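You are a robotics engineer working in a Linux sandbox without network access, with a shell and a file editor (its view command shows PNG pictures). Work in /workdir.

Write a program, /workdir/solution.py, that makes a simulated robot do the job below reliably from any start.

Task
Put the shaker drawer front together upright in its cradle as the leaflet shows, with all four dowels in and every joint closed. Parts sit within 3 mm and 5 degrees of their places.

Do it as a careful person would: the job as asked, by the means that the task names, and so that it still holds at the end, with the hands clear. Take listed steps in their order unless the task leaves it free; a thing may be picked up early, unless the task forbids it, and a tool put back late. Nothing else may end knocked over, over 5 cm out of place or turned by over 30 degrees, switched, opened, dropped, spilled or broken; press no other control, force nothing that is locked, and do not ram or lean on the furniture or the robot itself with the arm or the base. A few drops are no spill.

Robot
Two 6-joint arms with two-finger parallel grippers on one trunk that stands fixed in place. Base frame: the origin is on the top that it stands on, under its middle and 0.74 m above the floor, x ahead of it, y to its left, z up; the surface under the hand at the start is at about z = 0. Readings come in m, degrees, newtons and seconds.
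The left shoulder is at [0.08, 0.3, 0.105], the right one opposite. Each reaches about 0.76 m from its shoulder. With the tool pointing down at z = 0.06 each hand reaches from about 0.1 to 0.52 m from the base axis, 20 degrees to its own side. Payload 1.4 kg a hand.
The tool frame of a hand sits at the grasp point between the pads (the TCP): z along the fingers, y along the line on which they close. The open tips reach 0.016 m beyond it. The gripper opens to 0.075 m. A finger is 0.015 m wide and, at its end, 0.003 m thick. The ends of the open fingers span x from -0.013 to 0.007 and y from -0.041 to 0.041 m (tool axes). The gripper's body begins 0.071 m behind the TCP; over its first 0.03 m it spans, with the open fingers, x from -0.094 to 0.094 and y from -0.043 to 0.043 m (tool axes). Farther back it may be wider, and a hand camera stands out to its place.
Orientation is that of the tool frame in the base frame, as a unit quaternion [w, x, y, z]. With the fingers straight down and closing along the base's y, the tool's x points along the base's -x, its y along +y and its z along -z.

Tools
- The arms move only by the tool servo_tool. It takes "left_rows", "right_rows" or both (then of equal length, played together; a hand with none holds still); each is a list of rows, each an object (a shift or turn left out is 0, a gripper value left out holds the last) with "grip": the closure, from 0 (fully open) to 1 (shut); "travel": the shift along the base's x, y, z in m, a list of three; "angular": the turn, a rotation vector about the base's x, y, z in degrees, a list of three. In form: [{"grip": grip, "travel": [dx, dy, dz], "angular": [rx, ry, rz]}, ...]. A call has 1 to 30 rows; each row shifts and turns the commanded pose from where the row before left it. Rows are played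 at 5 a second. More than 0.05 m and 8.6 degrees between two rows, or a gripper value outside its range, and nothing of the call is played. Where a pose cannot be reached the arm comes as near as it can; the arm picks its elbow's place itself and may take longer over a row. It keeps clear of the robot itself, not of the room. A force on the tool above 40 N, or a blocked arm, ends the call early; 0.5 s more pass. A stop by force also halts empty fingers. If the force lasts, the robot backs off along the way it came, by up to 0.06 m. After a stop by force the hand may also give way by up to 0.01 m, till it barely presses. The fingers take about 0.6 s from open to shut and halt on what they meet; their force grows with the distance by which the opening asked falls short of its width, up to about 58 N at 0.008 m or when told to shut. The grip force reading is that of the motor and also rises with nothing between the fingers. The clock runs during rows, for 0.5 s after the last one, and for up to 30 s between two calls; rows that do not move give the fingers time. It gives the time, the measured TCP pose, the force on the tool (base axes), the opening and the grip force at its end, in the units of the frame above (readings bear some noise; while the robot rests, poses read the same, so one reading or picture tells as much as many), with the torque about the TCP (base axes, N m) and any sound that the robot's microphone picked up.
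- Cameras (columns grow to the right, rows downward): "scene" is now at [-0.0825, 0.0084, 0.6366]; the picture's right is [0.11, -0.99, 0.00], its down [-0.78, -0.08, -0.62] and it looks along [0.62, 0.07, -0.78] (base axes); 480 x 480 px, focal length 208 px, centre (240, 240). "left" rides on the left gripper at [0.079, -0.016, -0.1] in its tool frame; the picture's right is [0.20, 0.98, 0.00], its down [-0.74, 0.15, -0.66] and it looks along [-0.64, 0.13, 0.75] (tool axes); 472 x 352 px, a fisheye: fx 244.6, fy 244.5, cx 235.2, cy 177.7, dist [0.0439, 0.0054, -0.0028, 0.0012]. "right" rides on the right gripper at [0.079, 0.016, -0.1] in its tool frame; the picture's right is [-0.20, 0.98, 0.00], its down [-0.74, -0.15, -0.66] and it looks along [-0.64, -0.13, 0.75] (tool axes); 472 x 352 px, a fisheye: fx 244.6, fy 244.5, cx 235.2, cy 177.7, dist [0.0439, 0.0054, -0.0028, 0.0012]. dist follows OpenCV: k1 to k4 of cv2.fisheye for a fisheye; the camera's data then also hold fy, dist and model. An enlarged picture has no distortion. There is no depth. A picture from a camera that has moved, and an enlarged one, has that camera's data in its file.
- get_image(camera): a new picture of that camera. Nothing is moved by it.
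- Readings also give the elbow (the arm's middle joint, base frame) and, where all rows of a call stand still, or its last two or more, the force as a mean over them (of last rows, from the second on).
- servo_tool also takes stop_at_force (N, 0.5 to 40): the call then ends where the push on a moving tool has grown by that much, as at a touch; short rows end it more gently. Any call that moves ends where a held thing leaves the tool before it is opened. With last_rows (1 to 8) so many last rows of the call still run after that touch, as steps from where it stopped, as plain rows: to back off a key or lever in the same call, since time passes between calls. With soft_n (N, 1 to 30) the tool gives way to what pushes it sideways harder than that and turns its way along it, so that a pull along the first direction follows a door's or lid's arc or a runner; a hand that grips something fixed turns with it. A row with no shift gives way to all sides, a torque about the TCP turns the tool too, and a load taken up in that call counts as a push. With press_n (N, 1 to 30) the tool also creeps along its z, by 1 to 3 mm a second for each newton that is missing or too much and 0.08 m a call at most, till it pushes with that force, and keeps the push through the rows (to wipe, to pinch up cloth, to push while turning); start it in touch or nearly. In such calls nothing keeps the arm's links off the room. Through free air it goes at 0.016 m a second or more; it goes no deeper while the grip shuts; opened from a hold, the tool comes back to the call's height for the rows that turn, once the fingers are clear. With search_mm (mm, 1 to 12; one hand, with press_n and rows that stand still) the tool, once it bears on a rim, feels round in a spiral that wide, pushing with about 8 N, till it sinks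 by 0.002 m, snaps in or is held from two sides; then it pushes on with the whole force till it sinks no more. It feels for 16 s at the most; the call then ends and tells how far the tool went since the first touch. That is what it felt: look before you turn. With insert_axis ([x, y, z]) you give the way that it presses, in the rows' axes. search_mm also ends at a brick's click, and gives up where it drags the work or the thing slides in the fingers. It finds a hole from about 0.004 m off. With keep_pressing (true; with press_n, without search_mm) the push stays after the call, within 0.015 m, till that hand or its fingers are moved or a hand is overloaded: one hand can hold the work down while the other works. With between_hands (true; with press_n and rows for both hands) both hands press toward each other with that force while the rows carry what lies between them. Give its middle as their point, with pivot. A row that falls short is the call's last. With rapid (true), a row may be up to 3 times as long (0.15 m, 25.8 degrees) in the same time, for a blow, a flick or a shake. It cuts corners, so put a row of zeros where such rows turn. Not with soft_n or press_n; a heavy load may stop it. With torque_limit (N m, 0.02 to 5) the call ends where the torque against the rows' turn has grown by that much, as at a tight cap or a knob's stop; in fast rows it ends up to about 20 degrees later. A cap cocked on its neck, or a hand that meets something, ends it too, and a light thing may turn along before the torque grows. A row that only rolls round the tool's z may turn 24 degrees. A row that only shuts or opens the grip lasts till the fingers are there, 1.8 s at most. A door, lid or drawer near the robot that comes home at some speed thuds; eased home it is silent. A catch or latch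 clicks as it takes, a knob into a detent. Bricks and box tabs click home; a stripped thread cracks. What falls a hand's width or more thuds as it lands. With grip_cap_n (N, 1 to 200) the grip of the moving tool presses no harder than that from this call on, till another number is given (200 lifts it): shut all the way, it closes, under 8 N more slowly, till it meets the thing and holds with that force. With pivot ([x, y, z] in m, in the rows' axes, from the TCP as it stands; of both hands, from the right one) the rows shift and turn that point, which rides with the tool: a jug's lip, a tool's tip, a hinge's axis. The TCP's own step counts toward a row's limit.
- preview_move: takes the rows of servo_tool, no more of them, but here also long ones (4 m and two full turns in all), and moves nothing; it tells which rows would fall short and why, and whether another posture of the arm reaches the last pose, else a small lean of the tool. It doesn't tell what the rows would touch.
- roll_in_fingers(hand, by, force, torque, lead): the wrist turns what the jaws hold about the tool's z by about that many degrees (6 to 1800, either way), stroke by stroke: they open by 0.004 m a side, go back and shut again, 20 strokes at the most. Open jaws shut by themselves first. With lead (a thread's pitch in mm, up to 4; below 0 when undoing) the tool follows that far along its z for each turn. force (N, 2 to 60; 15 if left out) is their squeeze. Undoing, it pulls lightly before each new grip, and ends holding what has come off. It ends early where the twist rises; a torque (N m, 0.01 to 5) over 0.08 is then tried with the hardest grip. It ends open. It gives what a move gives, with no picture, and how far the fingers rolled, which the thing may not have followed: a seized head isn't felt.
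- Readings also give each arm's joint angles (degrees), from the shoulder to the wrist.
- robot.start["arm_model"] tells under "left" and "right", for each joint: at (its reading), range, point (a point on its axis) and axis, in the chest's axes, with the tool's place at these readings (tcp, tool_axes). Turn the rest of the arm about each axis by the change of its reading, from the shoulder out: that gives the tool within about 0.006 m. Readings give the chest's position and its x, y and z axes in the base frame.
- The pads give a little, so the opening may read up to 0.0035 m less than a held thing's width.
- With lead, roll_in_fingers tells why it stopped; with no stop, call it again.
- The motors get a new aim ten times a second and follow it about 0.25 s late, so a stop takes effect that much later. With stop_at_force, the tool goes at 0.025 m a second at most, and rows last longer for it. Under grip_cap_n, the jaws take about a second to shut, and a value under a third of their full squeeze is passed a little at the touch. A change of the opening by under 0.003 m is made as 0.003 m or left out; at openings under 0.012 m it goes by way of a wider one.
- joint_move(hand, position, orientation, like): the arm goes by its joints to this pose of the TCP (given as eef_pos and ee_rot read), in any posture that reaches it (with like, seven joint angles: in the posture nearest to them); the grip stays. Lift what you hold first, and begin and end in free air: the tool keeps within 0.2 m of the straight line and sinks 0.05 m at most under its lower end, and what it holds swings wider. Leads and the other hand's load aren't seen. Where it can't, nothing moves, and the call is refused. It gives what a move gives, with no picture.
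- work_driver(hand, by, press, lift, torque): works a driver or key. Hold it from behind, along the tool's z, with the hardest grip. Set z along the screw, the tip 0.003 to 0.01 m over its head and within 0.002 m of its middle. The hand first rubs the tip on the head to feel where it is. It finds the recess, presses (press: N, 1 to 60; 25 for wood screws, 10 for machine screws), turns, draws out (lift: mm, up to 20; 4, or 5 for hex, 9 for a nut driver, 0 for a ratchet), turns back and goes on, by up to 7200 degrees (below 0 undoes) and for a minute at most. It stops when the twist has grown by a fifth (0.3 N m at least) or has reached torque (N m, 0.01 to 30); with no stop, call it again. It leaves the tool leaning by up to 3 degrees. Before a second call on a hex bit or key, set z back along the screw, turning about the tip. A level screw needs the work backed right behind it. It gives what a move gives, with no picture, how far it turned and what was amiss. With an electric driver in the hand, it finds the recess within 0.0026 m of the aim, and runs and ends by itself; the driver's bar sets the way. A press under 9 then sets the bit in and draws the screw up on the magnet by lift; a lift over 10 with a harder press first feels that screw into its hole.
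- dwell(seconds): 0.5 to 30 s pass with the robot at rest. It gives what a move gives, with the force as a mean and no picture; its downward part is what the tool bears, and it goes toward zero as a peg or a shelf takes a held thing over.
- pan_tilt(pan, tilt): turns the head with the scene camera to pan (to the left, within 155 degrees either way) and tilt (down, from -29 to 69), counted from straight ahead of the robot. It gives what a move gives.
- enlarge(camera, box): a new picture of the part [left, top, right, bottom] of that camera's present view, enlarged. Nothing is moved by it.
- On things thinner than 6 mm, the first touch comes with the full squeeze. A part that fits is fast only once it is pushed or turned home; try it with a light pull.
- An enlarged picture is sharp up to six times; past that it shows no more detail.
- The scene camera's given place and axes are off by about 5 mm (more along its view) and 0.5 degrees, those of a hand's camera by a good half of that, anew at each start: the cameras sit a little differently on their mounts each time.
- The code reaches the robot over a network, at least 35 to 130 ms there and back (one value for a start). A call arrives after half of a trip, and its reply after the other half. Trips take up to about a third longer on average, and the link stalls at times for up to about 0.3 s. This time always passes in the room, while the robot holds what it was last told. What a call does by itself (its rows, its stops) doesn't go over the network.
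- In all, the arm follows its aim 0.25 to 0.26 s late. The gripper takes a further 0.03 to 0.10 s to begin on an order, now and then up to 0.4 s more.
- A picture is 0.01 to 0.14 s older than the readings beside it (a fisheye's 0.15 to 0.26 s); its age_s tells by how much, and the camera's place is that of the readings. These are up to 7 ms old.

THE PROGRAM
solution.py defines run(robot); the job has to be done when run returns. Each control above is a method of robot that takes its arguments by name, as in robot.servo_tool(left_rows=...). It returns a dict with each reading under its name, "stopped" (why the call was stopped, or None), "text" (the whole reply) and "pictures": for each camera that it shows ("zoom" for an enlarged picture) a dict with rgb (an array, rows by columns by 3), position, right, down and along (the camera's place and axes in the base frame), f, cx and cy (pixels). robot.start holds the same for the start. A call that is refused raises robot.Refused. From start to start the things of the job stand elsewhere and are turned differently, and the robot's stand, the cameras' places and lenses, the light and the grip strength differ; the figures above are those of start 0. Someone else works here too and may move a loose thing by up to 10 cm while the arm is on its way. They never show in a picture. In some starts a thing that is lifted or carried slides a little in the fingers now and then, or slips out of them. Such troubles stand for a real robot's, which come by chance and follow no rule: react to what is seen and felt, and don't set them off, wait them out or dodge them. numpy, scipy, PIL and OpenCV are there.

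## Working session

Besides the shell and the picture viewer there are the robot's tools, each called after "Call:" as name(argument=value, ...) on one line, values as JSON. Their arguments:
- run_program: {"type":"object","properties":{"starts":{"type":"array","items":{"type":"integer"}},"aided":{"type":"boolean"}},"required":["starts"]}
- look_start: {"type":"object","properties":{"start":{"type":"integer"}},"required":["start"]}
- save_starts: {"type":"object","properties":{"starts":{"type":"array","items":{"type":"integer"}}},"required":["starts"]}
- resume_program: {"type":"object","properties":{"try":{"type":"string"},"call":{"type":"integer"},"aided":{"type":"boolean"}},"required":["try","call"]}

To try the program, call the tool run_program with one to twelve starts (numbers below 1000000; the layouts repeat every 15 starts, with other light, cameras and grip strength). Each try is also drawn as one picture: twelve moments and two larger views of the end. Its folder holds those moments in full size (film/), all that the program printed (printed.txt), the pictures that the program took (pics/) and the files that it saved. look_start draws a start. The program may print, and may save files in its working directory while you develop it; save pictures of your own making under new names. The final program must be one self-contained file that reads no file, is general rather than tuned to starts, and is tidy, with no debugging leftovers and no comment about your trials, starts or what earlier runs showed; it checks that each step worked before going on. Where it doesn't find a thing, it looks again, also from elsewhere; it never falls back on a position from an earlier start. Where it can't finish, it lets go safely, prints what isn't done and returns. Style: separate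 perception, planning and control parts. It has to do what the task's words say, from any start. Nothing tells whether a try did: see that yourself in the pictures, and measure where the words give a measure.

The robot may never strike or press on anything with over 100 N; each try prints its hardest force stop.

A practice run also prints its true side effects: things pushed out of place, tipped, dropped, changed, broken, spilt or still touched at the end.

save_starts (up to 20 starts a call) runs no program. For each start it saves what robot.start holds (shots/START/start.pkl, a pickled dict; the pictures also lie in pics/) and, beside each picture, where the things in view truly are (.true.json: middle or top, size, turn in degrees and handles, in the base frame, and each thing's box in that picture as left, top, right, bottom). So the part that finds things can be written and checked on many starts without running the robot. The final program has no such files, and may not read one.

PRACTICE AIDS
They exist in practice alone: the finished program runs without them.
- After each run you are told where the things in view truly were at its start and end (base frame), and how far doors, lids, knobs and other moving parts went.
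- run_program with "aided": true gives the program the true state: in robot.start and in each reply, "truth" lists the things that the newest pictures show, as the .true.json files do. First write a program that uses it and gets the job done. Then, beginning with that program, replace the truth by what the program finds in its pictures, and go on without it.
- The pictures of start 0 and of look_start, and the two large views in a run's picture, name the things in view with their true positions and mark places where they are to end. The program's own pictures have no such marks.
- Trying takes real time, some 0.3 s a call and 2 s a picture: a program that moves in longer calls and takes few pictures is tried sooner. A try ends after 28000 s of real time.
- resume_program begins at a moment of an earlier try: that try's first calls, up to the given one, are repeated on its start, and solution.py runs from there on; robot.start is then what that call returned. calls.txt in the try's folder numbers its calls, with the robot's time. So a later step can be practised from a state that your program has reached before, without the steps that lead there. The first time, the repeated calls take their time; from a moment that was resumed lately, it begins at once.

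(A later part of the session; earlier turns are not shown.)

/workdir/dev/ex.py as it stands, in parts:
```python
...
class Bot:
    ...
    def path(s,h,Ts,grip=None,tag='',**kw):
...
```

```bash
cd /workdir && cat src/d_world.py
```

```text
from c_search import *
# ======================================================================================
# Perception: what is known of where everything is
# ======================================================================================

HALF_X, HALF_Y, HALF_Z = turn(x=math.pi), turn(y=math.pi), turn(z=math.pi)
CONTENTS = {STILE_HOLDER: [("stile", STILE, shift(-0.085, 0, 0.064)), ("muntin", MUNTIN, shift(0, 0, 0.064)),
                           ("stile", STILE, shift(0.085, 0, 0.064) @ HALF_Z)],
            PANEL_HOLDER: [("panel", PANEL, shift(0, e * 0.042, 0.0604)) for e in SIDES],
            DOWEL_HOLDER: [("dowel", DOWEL, shift(x * MM, 0, 0.025)) for x in (-60, -20, 20, 60)]}
LOOK_ALIKES = {RAIL: HALF_X, STILE: HALF_Z}  # turns that move nothing but the groove
WELL_SEEN, UNSEEN = 0.5, 0.25  # shares of an outline that are found where a thing is there, and where it is gone
ENOUGH_POINTS = 12  # of an outline, to tell the one from the other
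TOOL_DOUBT = spread(2.5, 0.6)  # how far off a tool may be in a fit that looks right

# How far a part in the work may be from its place, along and about its own axes, in mm and degrees.
PLAY = {RAIL: (0.8, 0.4, 20, 0.3, 3, 0.15), STILE: (0.7, 0.5, 20, 0.3, 0.5, 1), MUNTIN: (30, 0.5, 20, 0.3, 0.5, 2),
        PANEL: (3, 0.5, 100, 0.4, 3, 0.3), DOWEL: (0.8, 0.6, 20, 1, 1, 5)}
DOWEL_ROOM = 2 * MM  # by which a dowel goes deeper than half its length


class Placement(Frame):
    """A frame with the belief of how it stands on a base frame or, without one, in the world.

    `slack` is the uncertainty that comes on top from one look to the next, and `doubt` is how far the
    frame may be off when the pictures speak against the belief. Both are given in the frame's own axes."""

    def __init__(self, relative, covariance, slack, base=None, doubt=np.zeros((6, 6))):
        self.relative, self.covariance, self.slack, self.base, self.doubt = relative, covariance, slack, base, doubt
        self.predict()

    def ride(self):
        self.T = self.relative if self.base is None else self.base.T @ self.relative

    def predict(self):
        if self.base is not None:
            self.base.predict()
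        self.ride()
        return self.T

    def tie(self):
        return Tie(self, self.covariance + self.slack, self.base, self.relative)

    def confined(self, relative):
        """The nearest pose that the frame can have."""
        return relative

    def put(self, T):
        self.relative = self.confined(T if self.base is None else inverse(self.base.T) @ T)
        self.ride()

    def learn(self, fit):
        self.covariance = fit.covariance(self, self.base)
        self.put(self.T)

    def move_to(self, relative):
        self.relative, self.covariance = relative, self.covariance + 0.1 * self.doubt
        self.ride()

    def redefine(self, change):
        """Puts the frame at `change` in its former axes, as for a turn that leaves a part looking the same."""
        self.relative = self.relative @ change
        self.covariance, self.slack, self.doubt = seen_from(change, self.covariance, self.slack, self.doubt)
        self.ride()


class Seating(Placement):
    """The placement of a part in the work, whose joints leave it little play."""

    def __init__(self, relative, nominal, play, base):
        self.nominal, self.play = nominal, np.array(play) * STEP_UNITS
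        covariance = np.diag(np.minimum(self.play, (2.5, 1, 0.6, 1, 0.5, 1) * STEP_UNITS) ** 2)
        doubt = np.diag(np.minimum(self.play, (8, 1, play[2] / 3, 1, 1.5, 1) * STEP_UNITS) ** 2)
        super().__init__(self.confined(relative, 1.0), covariance, 0.02 * covariance, base, doubt)

    def confined(self, relative, leeway=2.0):
        T = nudged(self.nominal, np.clip(step_between(self.nominal, relative), -leeway * self.play, leeway * self.play))
        T[2, 3] = max(T[2, 3], self.nominal[2, 3] - DOWEL_ROOM)
        return T


def seen_from(T, *covariances):
    """Covariances of a frame, put into the axes of a frame that rides on it at T."""
    return [carried(T) @ covariance @ carried(T).T for covariance in covariances]


class ToolPlacement(Placement):
    """Where a tool truly is for given joint readings: a Kalman filter over the errors of the arm.

    Its state is an offset and a give under load for each joint, a shift of the arm's foot, and a
    further error of each joint that changes as the arm moves."""

    STEADY = np.r_[np.array([1.2, 1.2, 1.2, 2, 2, 2]) * DEG, np.array([0, 0.15, 0.2, 0.8, 0.8, 0.8]) * DEG,
                   np.array([7, 7, 3]) * MM]
    USUAL_GIVE = 0.07 * DEG  # of shoulder and elbow, for each N m
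    WANDER = np.array([0.25, 0.25, 0.3, 0.5, 0.5, 0.5]) * DEG

    def __init__(self, chain, q):
        self.nominal, self.chain, self.q, self.base = chain, copy.copy(chain), q, None
        self.state, self.errors = np.zeros(21), np.diag(np.r_[self.STEADY, self.WANDER] ** 2)
        self.state[7:9], self.push = self.USUAL_GIVE, 0.0
        self.predict()

    def _mixing(self, q):
        load = self.chain.weight_torques(q) + self.chain.force_torques(q, self.push * UP)
        return np.hstack([np.eye(6), np.diag(load), np.zeros((6, 3)), np.eye(6)])

    def joint_errors(self, q):
        return self._mixing(q) @ self.state

    def pose_at(self, q):
        return self.chain.forward(q + self.joint_errors(q))

    def readings_for(self, posture):
        """The joint readings at which the arm truly has this posture."""
        return posture - self.joint_errors(posture - self.joint_errors(posture))

    def moved_to(self, q):
        kept = np.r_[np.ones(15), np.full(6, math.exp(-np.linalg.norm(q - self.q) / (60 * DEG)))]
        self.state, self.q = self.state * kept, q
        self.errors = self.errors * np.outer(kept, kept) + np.diag(np.r_[self.STEADY, self.WANDER] ** 2 * (1 - kept ** 2))
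        self.loosen(0.15)

    def loosen(self, share):
        """Allows for a change in the arm that its readings do not show, as from a load or a push."""
        now = np.diag(self.errors)[15:]
        self.errors[15:, 15:] += np.diag((share * self.WANDER) ** 2 * np.maximum(1 - now / (2 * self.WANDER) ** 2, 0))

    def predict(self):
        self.T = self.pose_at(self.q)
        return self.T

    def _slope(self):
        H = self.chain.jacobian(self.q + self.joint_errors(self.q)) @ self._mixing(self.q)
        H[:3, 12:15] = self.T[:3, :3].T
        return H

    def tie(self):
        H = self._slope()
        return Tie(self, H @ self.errors @ H.T + spread(0.05, 0.02), None, self.pose_at(self.q))

    def learn(self, fit):
        H = self._slope()
        expected = H @ self.errors @ H.T + spread(0.05, 0.02)
        gain = self.errors @ H.T @ np.linalg.inv(expected)
        for _ in range(2):
            self.state = self.state + gain @ step_between(self.pose_at(self.q), self.T)
            self.chain.base = self.nominal.base + self.state[12:15]
        self.errors = self.errors - gain @ (expected - fit.covariance(self)) @ gain.T
        off = self.joint_errors(self.q)
        self.chain.low, self.chain.high = self.nominal.low + np.maximum(off, 0), self.nominal.high + np.minimum(off, 0)


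class Thing(Body):
    """A body of the job. `support` is the thing or arm that it rests in, or None for the table.

    `seen` is the share of its outline that the last telling pictures bore out, and `home` is where it was found."""

    def __init__(self, name, shape):
        super().__init__(name, shape, None)
        self.support, self.home, self.seen = None, None, 1.0

    def stand(self, T):
        covariance, slack, doubt = seen_from(pose(T[:3, :3]), spread((10, 10, 0.2), (0.2, 0.2, 5)),
                                             spread((0.2, 0.2, 0), (0, 0, 0.05)), spread((8, 8, 0), (0, 0, 4)))
        lengthwise = spread((35 if self.shape is RAIL else 0, 0, 0), 0)
        self.frame, self.support = Placement(T, covariance, slack, None, doubt + lengthwise), None

    def rest_in(self, holder, relative):
        self.frame = Placement(relative, spread((0.7, 0.5, 0.3), (1.5, 1.0, 1.0)), spread(0.1, 0.15), holder.frame,
                               spread((2, 2, 5), 2.5))
        self.support = holder

    def sit_in(self, cradle, nominal):
        self.frame = Seating(inverse(cradle.T) @ self.frame.predict(), nominal, PLAY[self.shape], cradle.frame)
        self.support = cradle

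    def ride_on(self, arm):
        """The fingers centre a part and square it up. It can still slide along their pads and turn between them."""
        relative = inverse(arm.T) @ self.T
        closing = relative[1, :3]
        squared = closing * [1, 1, 0] if self.shape is DOWEL else closing * (np.abs(closing) == np.abs(closing).max())
        relative = pose(rotation(np.cross(relative[:3, :3] @ unit(squared), [0, 1, 0]))) @ relative
        relative[1, 3] = 0.0
        covariance, slack, doubt = seen_from(relative, spread((1.2, 0.3, 1.2), (0.5, 2, 0.5)),
                                             spread((0.2, 0.04, 0.2), (0.08, 0.3, 0.08)),
                                             spread((8, 0.1, 9), (0.2, 6, 0.2)))
        self.frame, self.support = Placement(relative, covariance, slack, arm.tool, doubt), arm


class World:
    """The things of the job."""

    def __init__(self):
        self.leaflet, self.cradle = Thing("leaflet", LEAFLET), Thing("cradle", CRADLE)
        self.holders = [Thing(name, shape) for name, shape in (
            ("stile holder", STILE_HOLDER), ("panel holder", PANEL_HOLDER), ("dowel holder", DOWEL_HOLDER))]
        self.parts = [Thing("rail", RAIL) for _ in range(2)]
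        for holder in self.holders:
            for name, shape, _ in CONTENTS[holder.shape]:
                self.parts.append(Thing(name, shape))
                self.parts[-1].support = holder
        self.everything = [self.leaflet, self.cradle] + self.parts[:2] + self.holders + self.parts[2:]
        self.table, self.table_top = None, None

    def set_table(self, bounds):
        self.table = bounds
        self.table_top = Body("table", Shape([box(*bounds.T / MM, (-20, 0), "table")]), Frame(np.eye(4)))

    def things(self):
        """The things whose place is known, each with its pose brought up to date."""
        known = [thing for thing in self.everything if thing.frame is not None]
        for thing in known:
            if isinstance(thing.support, Thing):
                thing.frame.base = thing.support.frame
            thing.frame.predict()
        return known

    def contents(self, holder):
        return [part for part in self.parts if part.support is holder]

    def misplaced(self):
        """The things that the pictures do not show where they should be, but for those that go with another."""
        gone = [thing for thing in self.everything if thing.support is None and (not thing.frame or thing.seen < WELL_SEEN)]
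        return gone + [part for part in self.parts
                       if isinstance(part.support, Thing) and part.support not in gone and part.seen < UNSEEN]


class Sighting:
    """Brings the beliefs into line with pictures that were all taken while nothing moved."""

    def __init__(self, world, robot_bodies, pictures):
        self.things, self.pictures, self.last = world.things(), list(pictures), None
        self.scene = self.things + robot_bodies + [world.table_top]
        for picture in self.pictures:
            picture.frame.predict()

    def fit(self, bodies, reaches):
        views = [(picture, [body for body in bodies if shows(picture, body)]) for picture in self.pictures]
        frames = [picture.frame for picture in self.pictures] + [body.frame for _, shown in views for body in shown]
        for frame in frames:
            if frame.base is not None and frame.base not in frames:
                frames.append(frame.base)
        self.last = Fit(views, self.scene, [frame.tie() for frame in dict.fromkeys(frames)]).run(reaches)
        for thing in self.things:
            if thing.frame not in frames:
                thing.frame.ride()

    def doubtful(self):
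        """The things that the pictures should show clearly, and do not show where the last fit has them."""
        supports = [(thing, *self.last.support(thing)) for thing in self.things]
        return [thing for thing, share, count in supports if count >= ENOUGH_POINTS and share < WELL_SEEN]

    def try_poses(self, thing, poses, looseness, margin, reaches=(6, 3, 2)):
        """Moves the thing to the best of these poses, each refined by a fit, if the pictures bear that one
        out better by `margin` than the pose that the thing is believed to have. Tells whether they did."""
        frame, believed, results = thing.frame, thing.frame.relative, []
        frame.ride()
        for T, extra in [(frame.T, 0.0)] + [(T, looseness) for T in poses]:
            frame.put(T)
            tie = Tie(frame, frame.covariance + frame.slack + extra, frame.base)
            fit = Fit([(picture, [thing]) for picture in self.pictures], self.scene, [tie]).run(reaches)
            results.append((fit.evidence(), frame.T))
        evidence, T = max(results[1:], key=lambda result: result[0])
        is_better = evidence > results[0][0] + margin + 0.05 * abs(evidence)
        if is_better:
            frame.put(T)
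            frame.covariance = frame.covariance + looseness
        else:
            frame.relative, frame.T = believed, results[0][1]
        for other in self.things:
            if other.support is thing:
                other.frame.ride()
        return is_better

    def search_near(self, thing):
        """Looks for a thing all around its believed pose. Tells whether it had moved."""
        frame = thing.frame
        frame.ride()
        outlines = [o for o in (Outline(picture, thing, self.scene, 10.0) for picture in self.pictures) if len(o.points)]
        if not outlines:
            return False
        poses = best_poses(frame.T, frame.doubt, lambda poses: sum(outline.merits(poses) for outline in outlines))
        return self.try_poses(thing, poses, 0.1 * frame.doubt, 8)

    def search_tool(self, tool, bodies):
        """Tries other poses of a tool, in case its camera has taken some edges for their neighbours."""
        outlines = [o for o in self.last.outlines
                    if o.picture.frame.base is tool and tool not in (o.body.frame, o.body.frame.base)]
        if sum(len(o.points) for o in outlines) < 3 * ENOUGH_POINTS:
            return
        begun, evidence = {frame: frame.T for frame in self.last.frames}, self.last.evidence()
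        results = [(evidence + 10 + 0.03 * abs(evidence), self.last, begun)]
        for T in best_poses(tool.T, TOOL_DOUBT, lambda poses: sum(
                o.merits(tool.T @ np.linalg.inv(poses) @ o.body.T) for o in outlines)):
            for frame, at in begun.items():
                frame.T = T @ inverse(begun[tool]) @ at if tool in (frame, frame.base) else at
            self.fit(bodies, (3, 3, 2))
            results.append((self.last.evidence(), self.last, {frame: frame.T for frame in self.last.frames}))
        _, self.last, poses = max(results, key=lambda result: result[0])
        for frame, T in poses.items():
            frame.T = T

    def settle(self, extra_bodies=()):
        """Searches for the things that do not fit, leaves out those that still do not, and learns from the rest."""
        bodies = self.things + list(extra_bodies)
        suspects = self.doubtful()
        if suspects:
            self.fit([body for body in bodies if body not in suspects], (4, 2))
            for thing in suspects:
                self.search_near(thing)
            self.fit(bodies, (4, 3, 2))
            suspects = self.doubtful()
        for thing in self.things:
            share, count = self.last.support(thing)
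            if count >= ENOUGH_POINTS:
                thing.seen = share
        if suspects:
            self.fit([body for body in bodies if body not in suspects], (3, 2))
        self.accept()

    def accept(self):
        for frame in self.last.frames:
            frame.learn(self.last)


def best_poses(T, doubt, merits):
    """A few poses around T, within the doubt, that have the best merits. They are found in ever closer samples."""
    random, along_axes = np.random.default_rng(0), np.diag(np.sqrt(np.diag(doubt)))[:3]
    steps, straight = np.zeros((1, 6)), (np.linspace(-3, 3, 140)[:, None, None] * along_axes).reshape(-1, 6)
    for scale, count in ((1.0, 1300), (0.3, 600), (0.1, 300)):
        offsets = scale * random.multivariate_normal(np.zeros(6), doubt, count)
        steps = np.vstack([steps, steps[random.integers(len(steps), size=count)] + offsets]
                          + [steps[0] + straight] * (scale > 0.1))
        poses = np.tile(np.eye(4), (len(steps), 1, 1))
        poses[:, :3, :3], poses[:, :3, 3] = Rotation.from_rotvec(steps[:, 3:]).as_matrix(), steps[:, :3]
        oddness = (steps @ np.linalg.pinv(doubt) * steps).sum(1)
        best = np.argsort(0.5 * oddness - merits(T @ poses))[:12]
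        steps, poses = steps[best], T @ poses[best]
    return poses[::5]


def shows(picture, body):
    """Whether a body lies in a picture, at least in part, and large enough to be measured."""
    local = transform(inverse(picture.frame.T) @ body.T, body.shape.skin(0.03))
    pixels = picture.pixels(local[local[:, 2] > 0.02])
    return picture.contains(pixels).sum() > 0 and np.ptp(pixels, axis=0).max() > 14
```

```bash
cd /workdir && python - <<'E'
import sys; sys.path.insert(0,'/workdir')
import cv2
a=cv2.imread('runs/025_start45/fits/0011.jpg'); b=cv2.imread('runs/025_start45/fits/0014.jpg'); print(a.shape,b.shape)
import numpy as np
h=720
f=lambda i:cv2.resize(i,(int(i.shape[1]*h/i.shape[0]),h))
a=f(a); b=f(b); W=max(a.shape[1],b.shape[1])
pad=lambda i:np.pad(i,((0,0),(0,W-i.shape[1]),(0,0)))
cv2.imwrite('view/a.jpg',np.vstack([pad(a),pad(b)]))
E
cat src/c_search.py
```

```text
(720, 2160, 3) (708, 1416, 3)
from b_edges import *
# ======================================================================================
# Perception: searching the table for things whose place is not known
# ======================================================================================

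WORK_AREA = np.array([[-0.3, -1.1], [0.95, 1.1]])
TINT_SPREAD = np.array([0.04, 0.05, 0.06], np.float32)


def grid_over(area, spacing):
    xs, ys = (np.arange(low, high, spacing) for low, high in area.T)
    return np.stack(np.meshgrid(xs, ys, indexing="ij"), -1)


class TableMap:
    """How likely each pixel of a picture is to show each material, and how far the table reaches."""

    def __init__(self, picture, table=None):
        self.picture = picture
        tints = tint_of(cv2.GaussianBlur(picture.rgb.astype(np.float32), (0, 0), 1.0))
        grid = grid_over(WORK_AREA, 0.01)
        grid = np.dstack([grid, np.zeros(grid.shape[:2])])
        samples = self._lookup(tints, grid[(grid[..., 0] > 0.1) & (np.abs(grid[..., 1]) < 0.5)], np.nan)
        tints -= np.median(samples[samples[:, 0] < np.nanpercentile(samples[:, 0], 20) + 0.06], axis=0)
        distances = np.array([np.min([(((tints - tint) / TINT_SPREAD) ** 2).sum(-1) for tint in pair], axis=0)
                              for pair in TINT_TABLE[:ROOM].astype(np.float32)])
        distances[TABLE] *= 0.4
        likelihood = np.exp(-0.5 * (distances - distances.min(0)))
        self.maps = dict(zip(MATERIALS, likelihood ** 2), table=likelihood[TABLE] / likelihood.sum(0))
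        self.maps["panel"] = self.maps["paper"] = np.maximum(self.maps["panel"], self.maps["paper"])
        self.table = self._bounds(grid) if table is None else table
        on_table = self._table_mask()
        for material in ("wood", "brown", "dowel", "panel"):
            self.maps[material] = self.maps[material] * on_table

    def _bounds(self, grid):
        patches, _ = ndimage.label(ndimage.binary_opening(self.at("table", grid) > 0.5, np.ones((3, 3))))
        top = grid[(patches > 0) & (np.bincount(patches.ravel())[patches] > 60)][:, :2]
        return np.percentile(top, (0.5, 99.5), axis=0) + [[-0.01], [0.01]]

    def _table_mask(self):
        columns, rows = np.meshgrid(np.arange(self.picture.width), np.arange(self.picture.height))
        rays, eye = self.picture.rays(np.c_[columns.ravel(), rows.ravel()] + 0.5), self.picture.frame.T[:3, 3]
        hits = eye[:2] + rays[:, :2] * eye[2] / np.maximum(-rays[:, 2:], 1e-6)
        return ((hits > self.table[0]) & (hits < self.table[1])).all(1).reshape(rows.shape)

    def _lookup(self, image, points, outside):
        pixels = self.picture.project(points)
        inside = self.picture.contains(pixels)
        columns, rows = np.moveaxis(np.where(inside[..., None], pixels, 0).astype(int), -1, 0)
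        values = image[rows, columns]
        values[~inside] = outside
        return values

    def at(self, material, points):
        return self._lookup(self.maps[material], points, 0.0)

    def explain(self, shape, T):
        """Takes the pixels of a known thing out of the search."""
        pixels = self.picture.project(transform(T, shape.skin(0.03)))
        outline = cv2.convexHull((pixels - 0.5).round().astype(np.int32))
        for material, likelihood in self.maps.items():
            if material != "table":
                cv2.fillConvexPoly(likelihood, outline, 0.0)

    def merits(self, shape, attitude, places):
        """How well the box around a shape matches the picture at each (x, y, yaw), from 0 to 1."""
        middle, half = (shape.low + shape.high) / 2, (shape.high - shape.low) / 2
        signs, faces, lengths = [], [], []
        for axis, a, b in itertools.product(range(3), SIDES, SIDES):
            count = 1 + int(half[axis] / 0.035)
            for along in (np.arange(count) + 0.5) / count * 2 - 1:
                signs.append(np.roll([along, a, b], axis))
                faces.append(((axis + 1) % 3 + 3 * (a > 0), (axis + 2) % 3 + 3 * (b > 0)))
                lengths.append(half[axis] / count)
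        signs, faces = np.array(signs), np.array(faces)
        yaws = about(2, places[:, 2])
        R = yaws @ attitude[:3, :3]
        centres = yaws @ transform(attitude, middle) + places * [1, 1, 0]
        eye = np.einsum("nji,nj->ni", R, self.picture.frame.T[:3, 3] - centres)
        facing = np.c_[eye < -half, eye > half]
        weights = (facing[:, faces[:, 0]] != facing[:, faces[:, 1]]) * lengths

        def seen(material, points):
            return self.at(material, centres[:, None] + points @ R.transpose(0, 2, 1))

        inner, outer = signs * np.maximum(half - 4 * MM, 0.3 * half), signs * (half + 6 * MM)
        rim = seen(shape.material, inner) * (1 - seen(shape.material, outer)) * (0.4 + 0.6 * seen("table", outer))
        filled = seen(shape.material, inner[::3] * 0.5).mean(1)
        return 0.8 * (rim * weights).sum(1) / weights.sum(1) + 0.2 * filled

    def find(self, shape, attitude, contents, yaws):
        """The best pose on the table, and its merit, for a shape that rests in the given attitude.

        `contents` lists what stands in it, as shapes with their poses in the shape's axes."""
        def merits_of(places):
            own = np.concatenate([self.merits(shape, attitude, chunk)
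                                  for chunk in np.array_split(places, len(places) // 4000 + 1)])
            best = np.argsort(-own)[:3000]
            if contents:
                held = np.mean([self.merits(part, attitude @ at, places[best]) for part, at in contents], axis=0)
                return places[best], np.sqrt(own[best] * held)
            return places[best], own[best]

        size = np.linalg.norm(shape.high - shape.low)
        spacing, turn_step = np.clip(size / 25, 3 * MM, 12 * MM), min(0.025 / size, 15 * DEG)
        grid = grid_over(self.table + [[0.03], [-0.03]], spacing).reshape(-1, 2)
        middle = np.c_[grid, np.full(len(grid), transform(attitude, (shape.low + shape.high) / 2)[2])]
        likely = sum(self.at(material, middle) for material in {shape.material, *(p.material for p, _ in contents)})
        grid = grid[likely > 0.4]
        if not len(grid):
            return attitude, 0.0
        places, merits = merits_of(np.vstack([np.c_[grid, np.full(len(grid), yaw)]
                                              for yaw in np.arange(*yaws, turn_step)]))
        steps = np.array(list(itertools.product((-1, 0, 1), repeat=3))) * (spacing, spacing, turn_step)
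        for scale in (0.5, 0.3, 0.15):
            places, merits = merits_of((places[np.argsort(-merits)[:25], None] + scale * steps).reshape(-1, 3))
        return flat_pose(*places[merits.argmax()]) @ attitude, merits.max()
```

View /workdir/view/a.jpg

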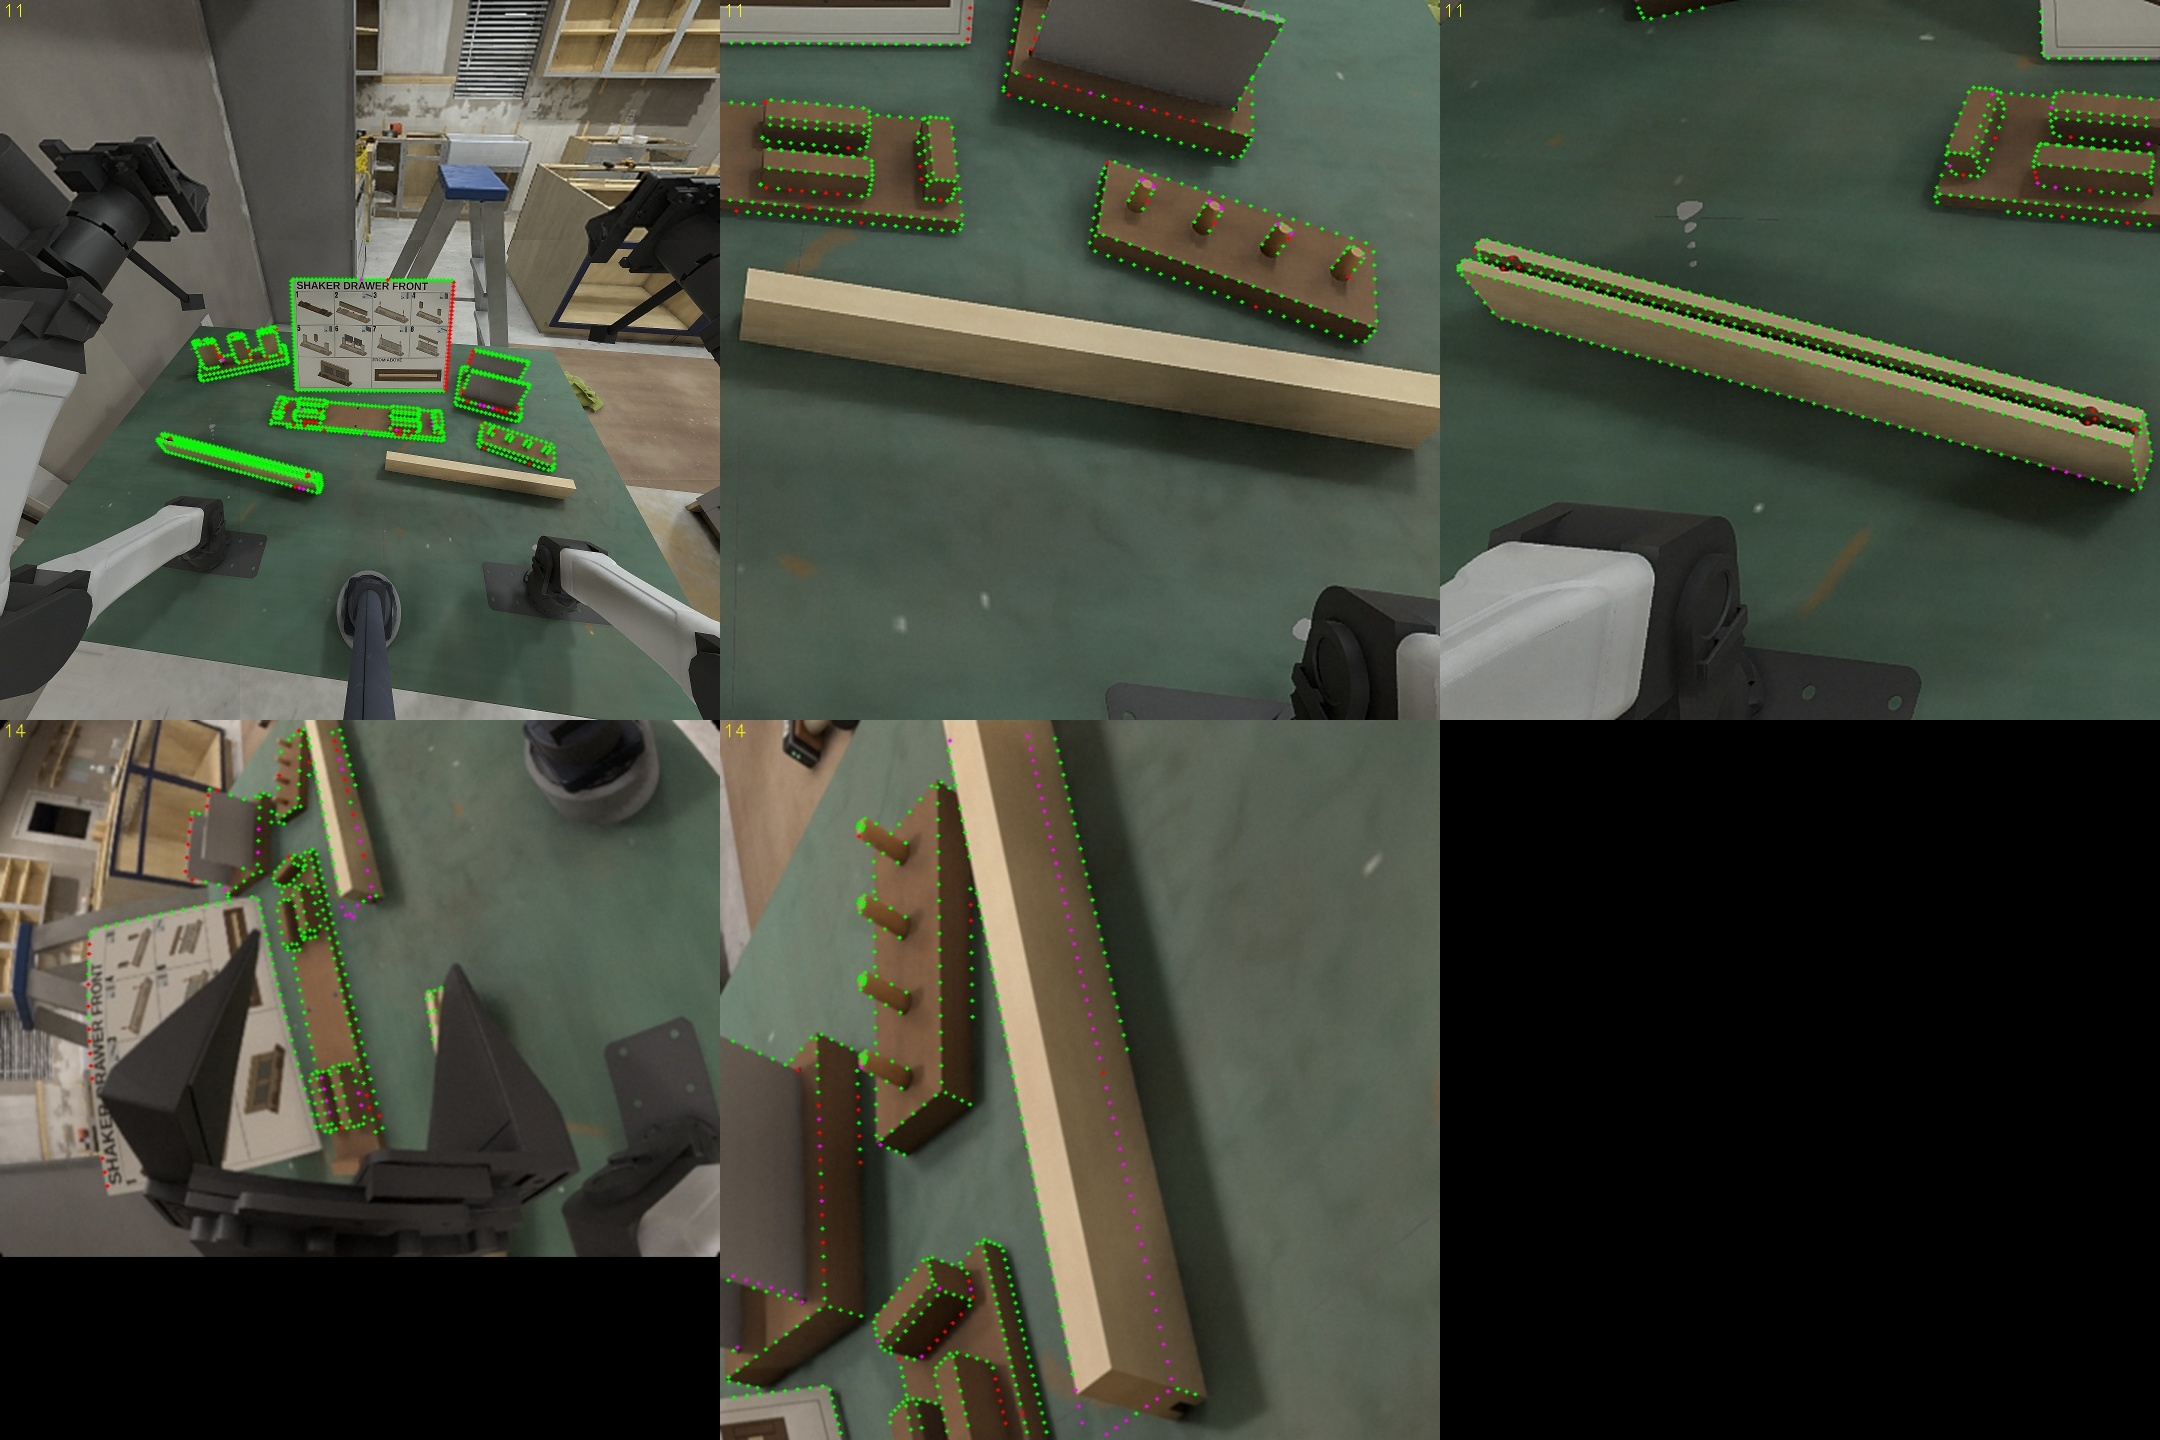

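```bash
cd /workdir && sed -n 95,380p src/b_edges.py
```

```text
        return np.maximum(found, 0).reshape(pixels.shape[:-1] + (3,))


def tint_of(colours):
    logs = np.log(colours + 6.0)
    return np.stack([logs[..., 0] - logs[..., 1], logs[..., 2] - logs[..., 1], 0.2 * logs[..., 1]], -1)


def cast(origin, directions, bodies):
    """What each ray meets first: distance, material, surface normal and index of the body."""
    count = len(directions)
    distance, material, owner = np.full(count, 9.0), np.full(count, ROOM), np.full(count, -1)
    normal = np.tile(UP, (count, 1))
    for index, body in enumerate(bodies):
        T = body.T
        start, along = transform(inverse(T), origin), directions @ T[:3, :3]
        for solid in body.shape.solids:
            to_centre = solid.centre - start
            near = np.flatnonzero(to_centre @ to_centre - (along @ to_centre) ** 2 < solid.radius ** 2)
            if not len(near):
                continue
            slope = along[near] @ solid.planes[:, :3].T
            slope[np.abs(slope) < 1e-12] = 1e-12
            reach = -(solid.planes[:, :3] @ start + solid.planes[:, 3]) / slope
            entering = np.where(slope < 0, reach, -np.inf)
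            face, enter = entering.argmax(1), entering.max(1)
            hit = (enter < np.where(slope > 0, reach, np.inf).min(1)) & (enter > 0) & (enter < distance[near])
            rays = near[hit]
            distance[rays], material[rays], owner[rays] = enter[hit], MATERIALS.index(solid.material), index
            normal[rays] = solid.planes[face[hit], :3] @ T[:3, :3].T
    return distance, material, normal, owner


class Outline:
    """Points on those edges of a body that a picture should show, and the change of tint across each.

    A point is clear where that change is large, and plain where it is small or where anything may lie behind."""

    def __init__(self, picture, body, scene, spacing=7.0, gap=2.5):
        self.picture, self.body = picture, body
        eye = picture.frame.T[:3, 3]
        points, tangents, edge, share = self._spread(body.shape, transform(inverse(body.T), eye), spacing)
        self.points, self.tangents, self.edge, self.share = points, tangents, edge, share
        self.contrast, self.trust = np.zeros((len(points), 3)), np.ones(len(points))
        self.is_clear = self.is_plain = np.zeros(len(points), bool)
        pixels, normals = self.in_picture()
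        inside = picture.contains(pixels, 4.0) & (self.local()[:, 2] > 0.02)
        self._keep(inside)
        pixels, normals = pixels[inside], normals[inside]
        if not len(pixels):
            return
        offsets = np.array([-gap, -0.3, 0.0, 0.3, gap])
        probes = pixels[:, None] + offsets[:, None] * normals[:, None]
        rays = picture.rays(probes.reshape(-1, 2))
        distance, material, surface, _ = (a.reshape((len(pixels), 5) + a.shape[1:]) for a in cast(eye, rays, scene))
        hits = rays.reshape(-1, 5, 3) * distance[..., None]

        def same_face(i, j):
            return ((material[:, i] == material[:, j]) & ((surface[:, i] * surface[:, j]).sum(1) > 0.9)
                    & (np.abs(((hits[:, i] - hits[:, j]) * surface[:, i]).sum(1)) < 0.5 * MM))

        seen = distance[:, 2] > np.linalg.norm(self.local(), axis=1) - 0.3 * MM
        distinct = ~same_face(1, 3) | body.shape.is_rim[self.edge]
        is_round = material == MATERIALS.index("dowel")
        alone = ((same_face(0, 1) | is_round[:, :2].all(1)) & (same_face(3, 4) | is_round[:, 3:].all(1)))
        boundary = (material[:, 1] != material[:, 3]) & (material[:, 0] == material[:, 1]) & (material[:, 3] == material[:, 4])
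        tints = TINT_TABLE[material, (surface[..., 2] > 0.6).astype(int)]
        self.contrast = (tints[:, 3] - tints[:, 1]) * (material[:, 3] != material[:, 1])[:, None]
        self.trust = np.where(alone, 1.0, 0.15)
        is_tinted = np.linalg.norm(self.contrast, axis=1) > CLEAR_CUT
        self.is_clear = is_tinted & (material != ROOM).all(1)
        self.is_plain = ~is_tinted | (np.isin(material, (PAPER, ROOM)).any(1) & (body.shape is not LEAFLET))
        unscreened = (material != ROBOT).all(1) | ((body.shape.material == "robot") & boundary)
        self._keep(seen & distinct & (alone | boundary) & unscreened)

    def _spread(self, shape, eye, spacing):
        ends, normals = shape.edges, shape.edge_normals
        facing = np.einsum("ekj,ej->ek", normals, eye - ends.mean(1)) > 0
        sharp = (((normals[:, 0] * normals[:, 1]).sum(1) < 0.82)
                 & (shape.rounding * self.picture.focal[0] < 2 * np.linalg.norm(eye - ends.mean(1), axis=1)))
        wanted = np.where(shape.is_rim, facing[:, 0], (facing[:, 0] != facing[:, 1]) | (facing.all(1) & sharp))
        edge = np.flatnonzero(wanted)
        a, b = ends[edge, 0], ends[edge, 1]
        span = np.arccos(np.clip((unit(a - eye) * unit(b - eye)).sum(1), -1, 1)) * self.picture.focal[0]
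        counts = np.where(span > 1.0, np.clip(np.maximum(span / spacing, np.minimum(span / 3, 4)), 1, 300), 0).astype(int)
        share = np.concatenate([(np.arange(n) + 0.5) / n for n in counts] + [[]])
        edge = np.repeat(edge, counts)
        a, b = ends[edge, 0], ends[edge, 1]
        return a + share[:, None] * (b - a), unit(b - a), edge, share

    def _keep(self, mask):
        for name in ("points", "tangents", "edge", "share", "contrast", "trust", "is_clear", "is_plain"):
            setattr(self, name, getattr(self, name)[mask])

    def local(self):
        return transform(inverse(self.picture.frame.T) @ self.body.T, self.points)

    def in_picture(self):
        """Where the points fall in the picture, and the edge normals there."""
        relative = inverse(self.picture.frame.T) @ self.body.T
        local = transform(relative, self.points)
        pixels = self.picture.pixels(local)
        along = self.picture.pixels(local + 1e-4 * self.tangents @ relative[:3, :3].T) - pixels
        return pixels, unit(np.c_[-along[:, 1], along[:, 0]] + 1e-12)

    def match(self, reach):
        """Looks across each point, up to `reach` pixels away, for the edge that it stands for."""
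        pixels, normals = self.in_picture()
        self.normals, self.found, self.weight = normals, pixels, np.zeros(len(pixels))
        if not len(pixels):
            return
        stride, blur = (0.5, 0.6) if reach < 7 else (1.0, 1.2)
        offsets = np.arange(-math.ceil(reach / stride) - 3, math.ceil(reach / stride) + 4) * stride
        sideways = np.c_[normals[:, 1], -normals[:, 0]][:, None] * 1.5
        line = pixels[:, None] + offsets[:, None] * normals[:, None]
        profile = sum(self.picture.colours(line + k * sideways, blur) for k in (-1, 0, 1)) / 3
        before, after = profile[:, :-4], profile[:, 4:]
        offsets = offsets[2:-2]
        strength = np.linalg.norm(after - before, axis=2)
        size = np.linalg.norm(self.contrast, axis=1, keepdims=True)
        agreement = ((tint_of(after) - tint_of(before)) * self.contrast[:, None]).sum(2) / np.maximum(size, CLEAR_CUT) ** 2
        relative = strength / (np.linalg.norm(after + before, axis=2) / 2 + 40)
        merit = np.maximum(np.clip(agreement / 0.35, 0, 1) * (size > CLEAR_CUT),
                           0.6 * np.clip(relative / 0.09, 0, 1) * self.is_plain[:, None] * (reach < 7))
        peak = np.zeros_like(strength, bool)
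        peak[:, 1:-1] = (strength[:, 1:-1] >= strength[:, :-2]) & (strength[:, 1:-1] > strength[:, 2:])
        merit = merit * peak * (relative > 0.025) * self.picture.contains(line[:, 2:-2], 1.5)
        best = (merit * np.sqrt(relative) * np.exp(-0.5 * (offsets / (0.7 * reach)) ** 2))[:, 1:-1].argmax(1) + 1
        rows = np.arange(len(pixels))
        left, middle, right = (strength[rows, best + k] for k in (-1, 0, 1))
        vertex = np.clip(0.5 * (left - right) / np.minimum(left - 2 * middle + right, -1e-6), -0.5, 0.5)
        self.found = pixels + (offsets[best] + vertex * stride)[:, None] * normals
        self.weight = np.where(merit[rows, best] > 0.25, merit[rows, best], 0.0) * (self.trust if reach < 7 else 1.0)

    def merits(self, poses):
        """Roughly how many of the points lie on an edge of the picture with the body in each of these poses."""
        picture = self.picture
        gap = max(2.5, 1.2 * MM * picture.focal[0] / np.median(np.linalg.norm(self.local(), axis=1)))
        pixels, across = picture.project(placed(poses, self.points)), gap * self.in_picture()[1]
        before, after = (picture.colours(pixels + e * across, round(gap / 1.6)) for e in SIDES)
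        size = np.maximum(np.linalg.norm(self.contrast, axis=1), CLEAR_CUT)
        agreement = ((tint_of(after) - tint_of(before)) * self.contrast).sum(2) / size ** 2
        relative = np.linalg.norm(after - before, axis=2) / (np.linalg.norm(after + before, axis=2) / 2 + 40)
        merit = np.maximum(np.where(self.is_clear, np.clip(agreement / 0.7, -1, 1), 0.0),
                           np.where(self.is_plain, 0.5 * np.clip(relative / 0.15, 0, 1), -1.0))
        return (merit * picture.contains(pixels)).sum(1)

    def misses(self):
        return ((self.picture.pixels(self.local()) - self.found) * self.normals).sum(1)

    def slopes(self):
        """How the misses change with a step of the camera's frame and of the body's frame."""
        local = self.local()
        base = self.picture.pixels(local)
        gradient = np.stack([((self.picture.pixels(local + 1e-6 * axis) - base) * self.normals).sum(1) / 1e-6
                             for axis in np.eye(3)], 1)
        in_frame = gradient @ (inverse(self.picture.frame.T) @ self.body.frame.T)[:3, :3]
        on_frame = transform(self.body.offset, self.points)
        return -np.c_[gradient, np.cross(local, gradient)], np.c_[in_frame, np.cross(on_frame, in_frame)]

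    def variances(self):
        """Variance of each miss. The points of one edge share the drawing's error, so they count less."""
        group = np.where(self.body.shape.is_short[self.edge], 0, self.edge + 1)
        fellows = np.bincount(group)[group]
        drawing = 0.1 * MM * self.picture.focal[0] / np.linalg.norm(self.local(), axis=1)
        return 0.4 ** 2 + 0.5 * fellows * (0.25 ** 2 + drawing ** 2)

    def hits(self):
        """Which points have an edge of the picture right under them."""
        return (self.weight > 0) & (np.abs(self.misses()) < 1.2)


def spread(shifts, turns):
    """Covariance of a pose from standard deviations in mm and degrees, along and about its own axes."""
    return np.diag(np.r_[np.broadcast_to(shifts, 3) * MM, np.broadcast_to(turns, 3) * DEG] ** 2)


def carried(T):
    """Matrix that turns a step of one frame into the step of a frame that rides on it at T."""
    Rt = T[:3, :3].T
    return np.block([[Rt, Rt @ np.cross(np.eye(3), T[:3, 3]).T], [np.zeros((3, 3)), Rt]])


class Tie:
    """The belief that a frame stands at `expected`, in the axes of the frame `base` or of the world."""

    def __init__(self, frame, covariance, base=None, expected=None):
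        self.frame, self.base, self.information = frame, base, np.linalg.inv(covariance)
        self.expected = self.actual() if expected is None else expected

    def actual(self):
        return self.frame.T if self.base is None else inverse(self.base.T) @ self.frame.T


class Fit:
    """Moves the tied frames until the outlines of the bodies lie on the edges in the pictures."""

    def __init__(self, views, scene, ties):
        self.views, self.scene, self.ties = views, scene, ties
        self.frames = list(dict.fromkeys(tie.frame for tie in ties))
        self.outlines, self.information = [], None

    def run(self, reaches=(14, 8, 5, 3, 2)):
        for reach in reaches:
            outlines = (Outline(picture, body, self.scene) for picture, bodies in self.views for body in bodies)
            self.outlines = [outline for outline in outlines if len(outline.points)]
            for outline in self.outlines:
                outline.match(reach)
            for _ in range(3):
                self._improve(max(reach / 2.5, 0.8))
        return self

    def _columns(self, count, *slopes):
        J = np.zeros((count, 6 * len(self.frames)))
        for frame, slope in slopes:
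            if frame in self.frames:
                first = 6 * self.frames.index(frame)
                J[:, first:first + 6] += slope
        return J

    def _improve(self, tolerance):
        H, g = 0.0, 0.0
        for tie in self.ties:
            J = self._columns(6, (tie.frame, np.eye(6)), (tie.base, -carried(tie.actual())))
            H = H + J.T @ tie.information @ J
            g = g - J.T @ tie.information @ step_between(tie.expected, tie.actual())
        for outline in self.outlines:
            misses = outline.misses()
            weight = outline.weight / (1 + (misses / tolerance) ** 2) ** 2 / outline.variances()
            J = self._columns(len(misses), *zip((outline.picture.frame, outline.body.frame), outline.slopes()))
            H, g = H + J.T @ (J * weight[:, None]), g - J.T @ (weight * misses)
        self.information = H
        for frame, step in zip(self.frames, np.linalg.solve(H, g).reshape(-1, 6)):
            frame.T = nudged(frame.T, step)

    def covariance(self, frame, base=None):
        """Uncertainty of a frame, in the world or as seen from another frame."""
        relative = frame.T if base is None else inverse(base.T) @ frame.T
        J = self._columns(6, (frame, np.eye(6)), (base, -carried(relative)))
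        return J @ np.linalg.solve(self.information, J.T)

    def support(self, body=None, picture=None):
        """The share of the clear-cut edge points that were found, and their number."""
        hits = [o.hits()[o.is_clear] for o in self.outlines if body in (None, o.body) and picture in (None, o.picture)]
        hits = np.concatenate(hits + [[]])
        return hits.sum() / (len(hits) + 1), len(hits)

    def evidence(self):
        """Edge points that were found, less those that were not."""
        return sum((o.trust * np.where(o.hits(), np.minimum(o.weight / o.trust / 0.6, 1.0), -0.7)).sum()
                   for o in self.outlines)


def best_shift(picture, bodies, scene, reach):
    """The bodies' middle in the picture, and the shift in pixels that lays their outlines best on its edges."""
    pixels, normals, contrast = np.zeros((0, 2)), np.zeros((0, 2)), np.zeros((0, 3))
    for outline in (Outline(picture, body, scene) for body in bodies):
        if len(outline.points):
            pixels, normals, contrast = (np.vstack([old, new[outline.is_clear]]) for old, new in zip(
                (pixels, normals, contrast), outline.in_picture() + (outline.contrast,)))
    if len(pixels) < 8:
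        return picture.centre, np.zeros(2)
    steps = np.arange(-reach, reach + 1, 2.0)
    shifts = np.stack(np.meshgrid(steps, steps), -1).reshape(-1, 2)
    at, across = pixels[:, None] + shifts, 3 * normals[:, None]
    change = tint_of(picture.colours(at + across, 2.0)) - tint_of(picture.colours(at - across, 2.0))
    agreement = (change * contrast[:, None]).sum(2) / (contrast ** 2).sum(1)[:, None]
    merit = (np.clip(agreement, -0.7, 0.7) * picture.contains(at)).mean(0)
    return pixels.mean(0), shifts[(merit - 0.03 * (shifts ** 2).sum(1) / reach ** 2).argmax()]


def mosaic(wide, tiles, scale):
    """One picture, `scale` times the size of the wide one, with the enlarged tiles pasted in."""
    data = dict(wide, f=wide["f"] * scale, cx=wide["cx"] * scale, cy=wide["cy"] * scale)
    data["rgb"] = cv2.resize(np.asarray(wide["rgb"]), None, fx=scale, fy=scale, interpolation=cv2.INTER_CUBIC)
    for tile in tiles:
        k = data["f"] / tile["f"]
        placing = np.array([[k, 0, data["cx"] - 0.5 - k * (tile["cx"] - 0.5)],
                            [0, k, data["cy"] - 0.5 - k * (tile["cy"] - 0.5)]])
        pasted = data["rgb"].copy()
        cv2.warpAffine(np.asarray(tile["rgb"]), placing, pasted.shape[1::-1], pasted, cv2.INTER_LINEAR,
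                       cv2.BORDER_TRANSPARENT)
        covered = (pasted != data["rgb"]).any(2)
        exposure = data["rgb"][covered].mean(0) / pasted[covered].mean(0)
        data["rgb"][covered] = np.minimum(pasted[covered] * exposure + 0.5, 255)
    return data
```

```bash
cd /workdir && cat dev/surveys.py dev/replay.py; ls shots jobs dev/jobs 2>/dev/null | tr '\n' ' '
```

```text
"""offline surveys of all layouts from the recorded pictures -> dev/jobs/S.pkl"""
import os; os.environ['OMP_NUM_THREADS']='1'; os.environ['OPENBLAS_NUM_THREADS']='1'
import harness as H, pickle, glob, sys, time
from i_job import *
from data import true_bodies
class Fake:
    def __init__(s,S):
        s.start,s.L=pickle.load(open(sorted(glob.glob(f'/workdir/runs/02[23]_start{S}/all.pkl'))[-1],'rb')); s.used=set()
    def servo_tool(s,**k): return s.L.pop(0)[2]
    def get_image(s,**k): return s.L[0][2]
    def enlarge(s,camera,box):
        c=[(np.abs(np.array(l[1]['box'])-box).sum(),i) for i,l in enumerate(s.L) if l[0]=='enlarge']; return s.L[min(c)[1]][2]
MER=[]
_f=TableMap.find
def find(s,sh,*a):
    r=_f(s,sh,*a); MER.append(round(float(r[1]),2)); return r
TableMap.find=find
def make(S):
    MER.clear()
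    f=Fake(S); r=H.Robot(f); job=Job(r); job.hands.raise_arms()
    if os.environ.get('DRAW'):
        os.makedirs(f'/tmp/sv{S}',exist_ok=True); os.chdir(f'/tmp/sv{S}'); H.CUR['job']=job; H.install(r,{'replay':1})
    t=time.time(); job.eyes.survey(); s=f'{S} {time.time()-t:.0f}s '; tb=true_bodies(S)
    for th in job.world.things():
        c=[b for b in tb if b.shape is th.shape]
        if c and th.shape is not LEAFLET:
            b=min(c,key=lambda b:np.linalg.norm(b.T[:3,3]-th.T[:3,3])); e=(th.T[:3,3]-b.T[:3,3])*1000
            if th.support is None: s+=f'{th.name[:3]} {e[0]:.0f},{e[1]:.0f},{(heading(th.T)-heading(b.T)+np.pi/2)%np.pi/DEG-90:.0f}° {th.seen:.2f} | '
            else:
                d=min(np.linalg.norm(th.frame.relative[:3,3]-at[:3,3]) for *_,at in CONTENTS[th.support.shape])
                if d>2*MM: s+=f' OFF {th.name} {d/MM:.0f}'
            if th.shape is RAIL and b.T[2,2]*th.T[2,2]<0 or th.shape is STILE and b.T[:3,0]@th.T[:3,0]<0: s+=f' WRONG {th.name} '
        if th.seen<.5 or th.seen<.7 and th.shape is not DOWEL: s+=f' ?{th.name}:{th.seen:.2f} '
    s+=' MISSING '+str([t.name for t in job.world.everything if not t.frame])
    print(s,MER,flush=True); os.makedirs('/workdir/dev/jobs',exist_ok=True); H.dump(job,f'/workdir/dev/jobs/{S}.pkl')
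if __name__=='__main__':
    if os.environ.get('DRAW'):
        fi=Eyes._find
        def _find(s,t,th):
            r=fi(s,t,th); print('find',th.name,r and (th.T[:3,3]/MM,heading(th.T)/DEG)); return r
        Eyes._find=_find
        tp=Sighting.try_poses
        def try_poses(s,th,poses,*a):
            if th.support is None: print('try',th.name,[step_between(th.frame.predict(),T)[[0,1,5]]/STEP_UNITS[[0,1,5]] for T in poses])
            return tp(s,th,poses,*a)
        Sighting.try_poses=try_poses
    for S in sys.argv[1:]: make(int(S))
"""python replay.py RUN CALL: repeats a look offline; overlay in view/fits"""
import harness as H, sys, glob, json, cv2, os, time
from i_job import *
class Replay:
    def __init__(s,run,k):
        fs=[f for f in sorted(glob.glob(run+'/pics/*.png'),key=lambda f:int(os.path.basename(f).split('_')[0])) if not os.path.basename(f).startswith('000')]
        s.fs=fs[k:]; s.n=0; s.pics=0
    def nxt(s):
        f=s.fs.pop(0); d=json.load(open(f[:-3]+'json')); d['rgb']=cv2.imread(f)[...,::-1].copy(); return d
    def get_image(s,camera): return {'pictures':{camera:s.nxt()}}
    def enlarge(s,camera,box): return {'pictures':{'zoom':s.nxt()}}
def replay(run,n,first=[True]):
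    run=glob.glob(f'/workdir/runs/{run}*')[0]
    f=max(f for f in glob.glob(run+'/looks/*.pkl') if int(f[-8:-4])<n)
    job,arm,a,k,pics=H.load(f); r=Replay(run,pics); r.n=n; job.eyes.robot=r; os.chdir('/workdir/view')
    if first: H.install(r,{'replay':1}); first.clear()
    H.CUR['robot']=r
    t=time.time(); s=job.eyes.look(arm,*a,**k); print(f'{time.time()-t:.1f}s'); return job,arm,s
if __name__=='__main__':
    for n in sys.argv[2:]: replay(sys.argv[1],int(n))
dev/jobs: 0.pkl 1.pkl 10.pkl 11.pkl 12.pkl 13.pkl 14.pkl 2.pkl 3.pkl 4.pkl 5.pkl 6.pkl 7.pkl 8.pkl 9.pkl  shots: 0 1 10 11 12 13 14 15 16 17 18 19 2 20 21 22 23 24 25 26 27 28 29 3 33 37 4 45 48 5 52 6 7 8 9 
```

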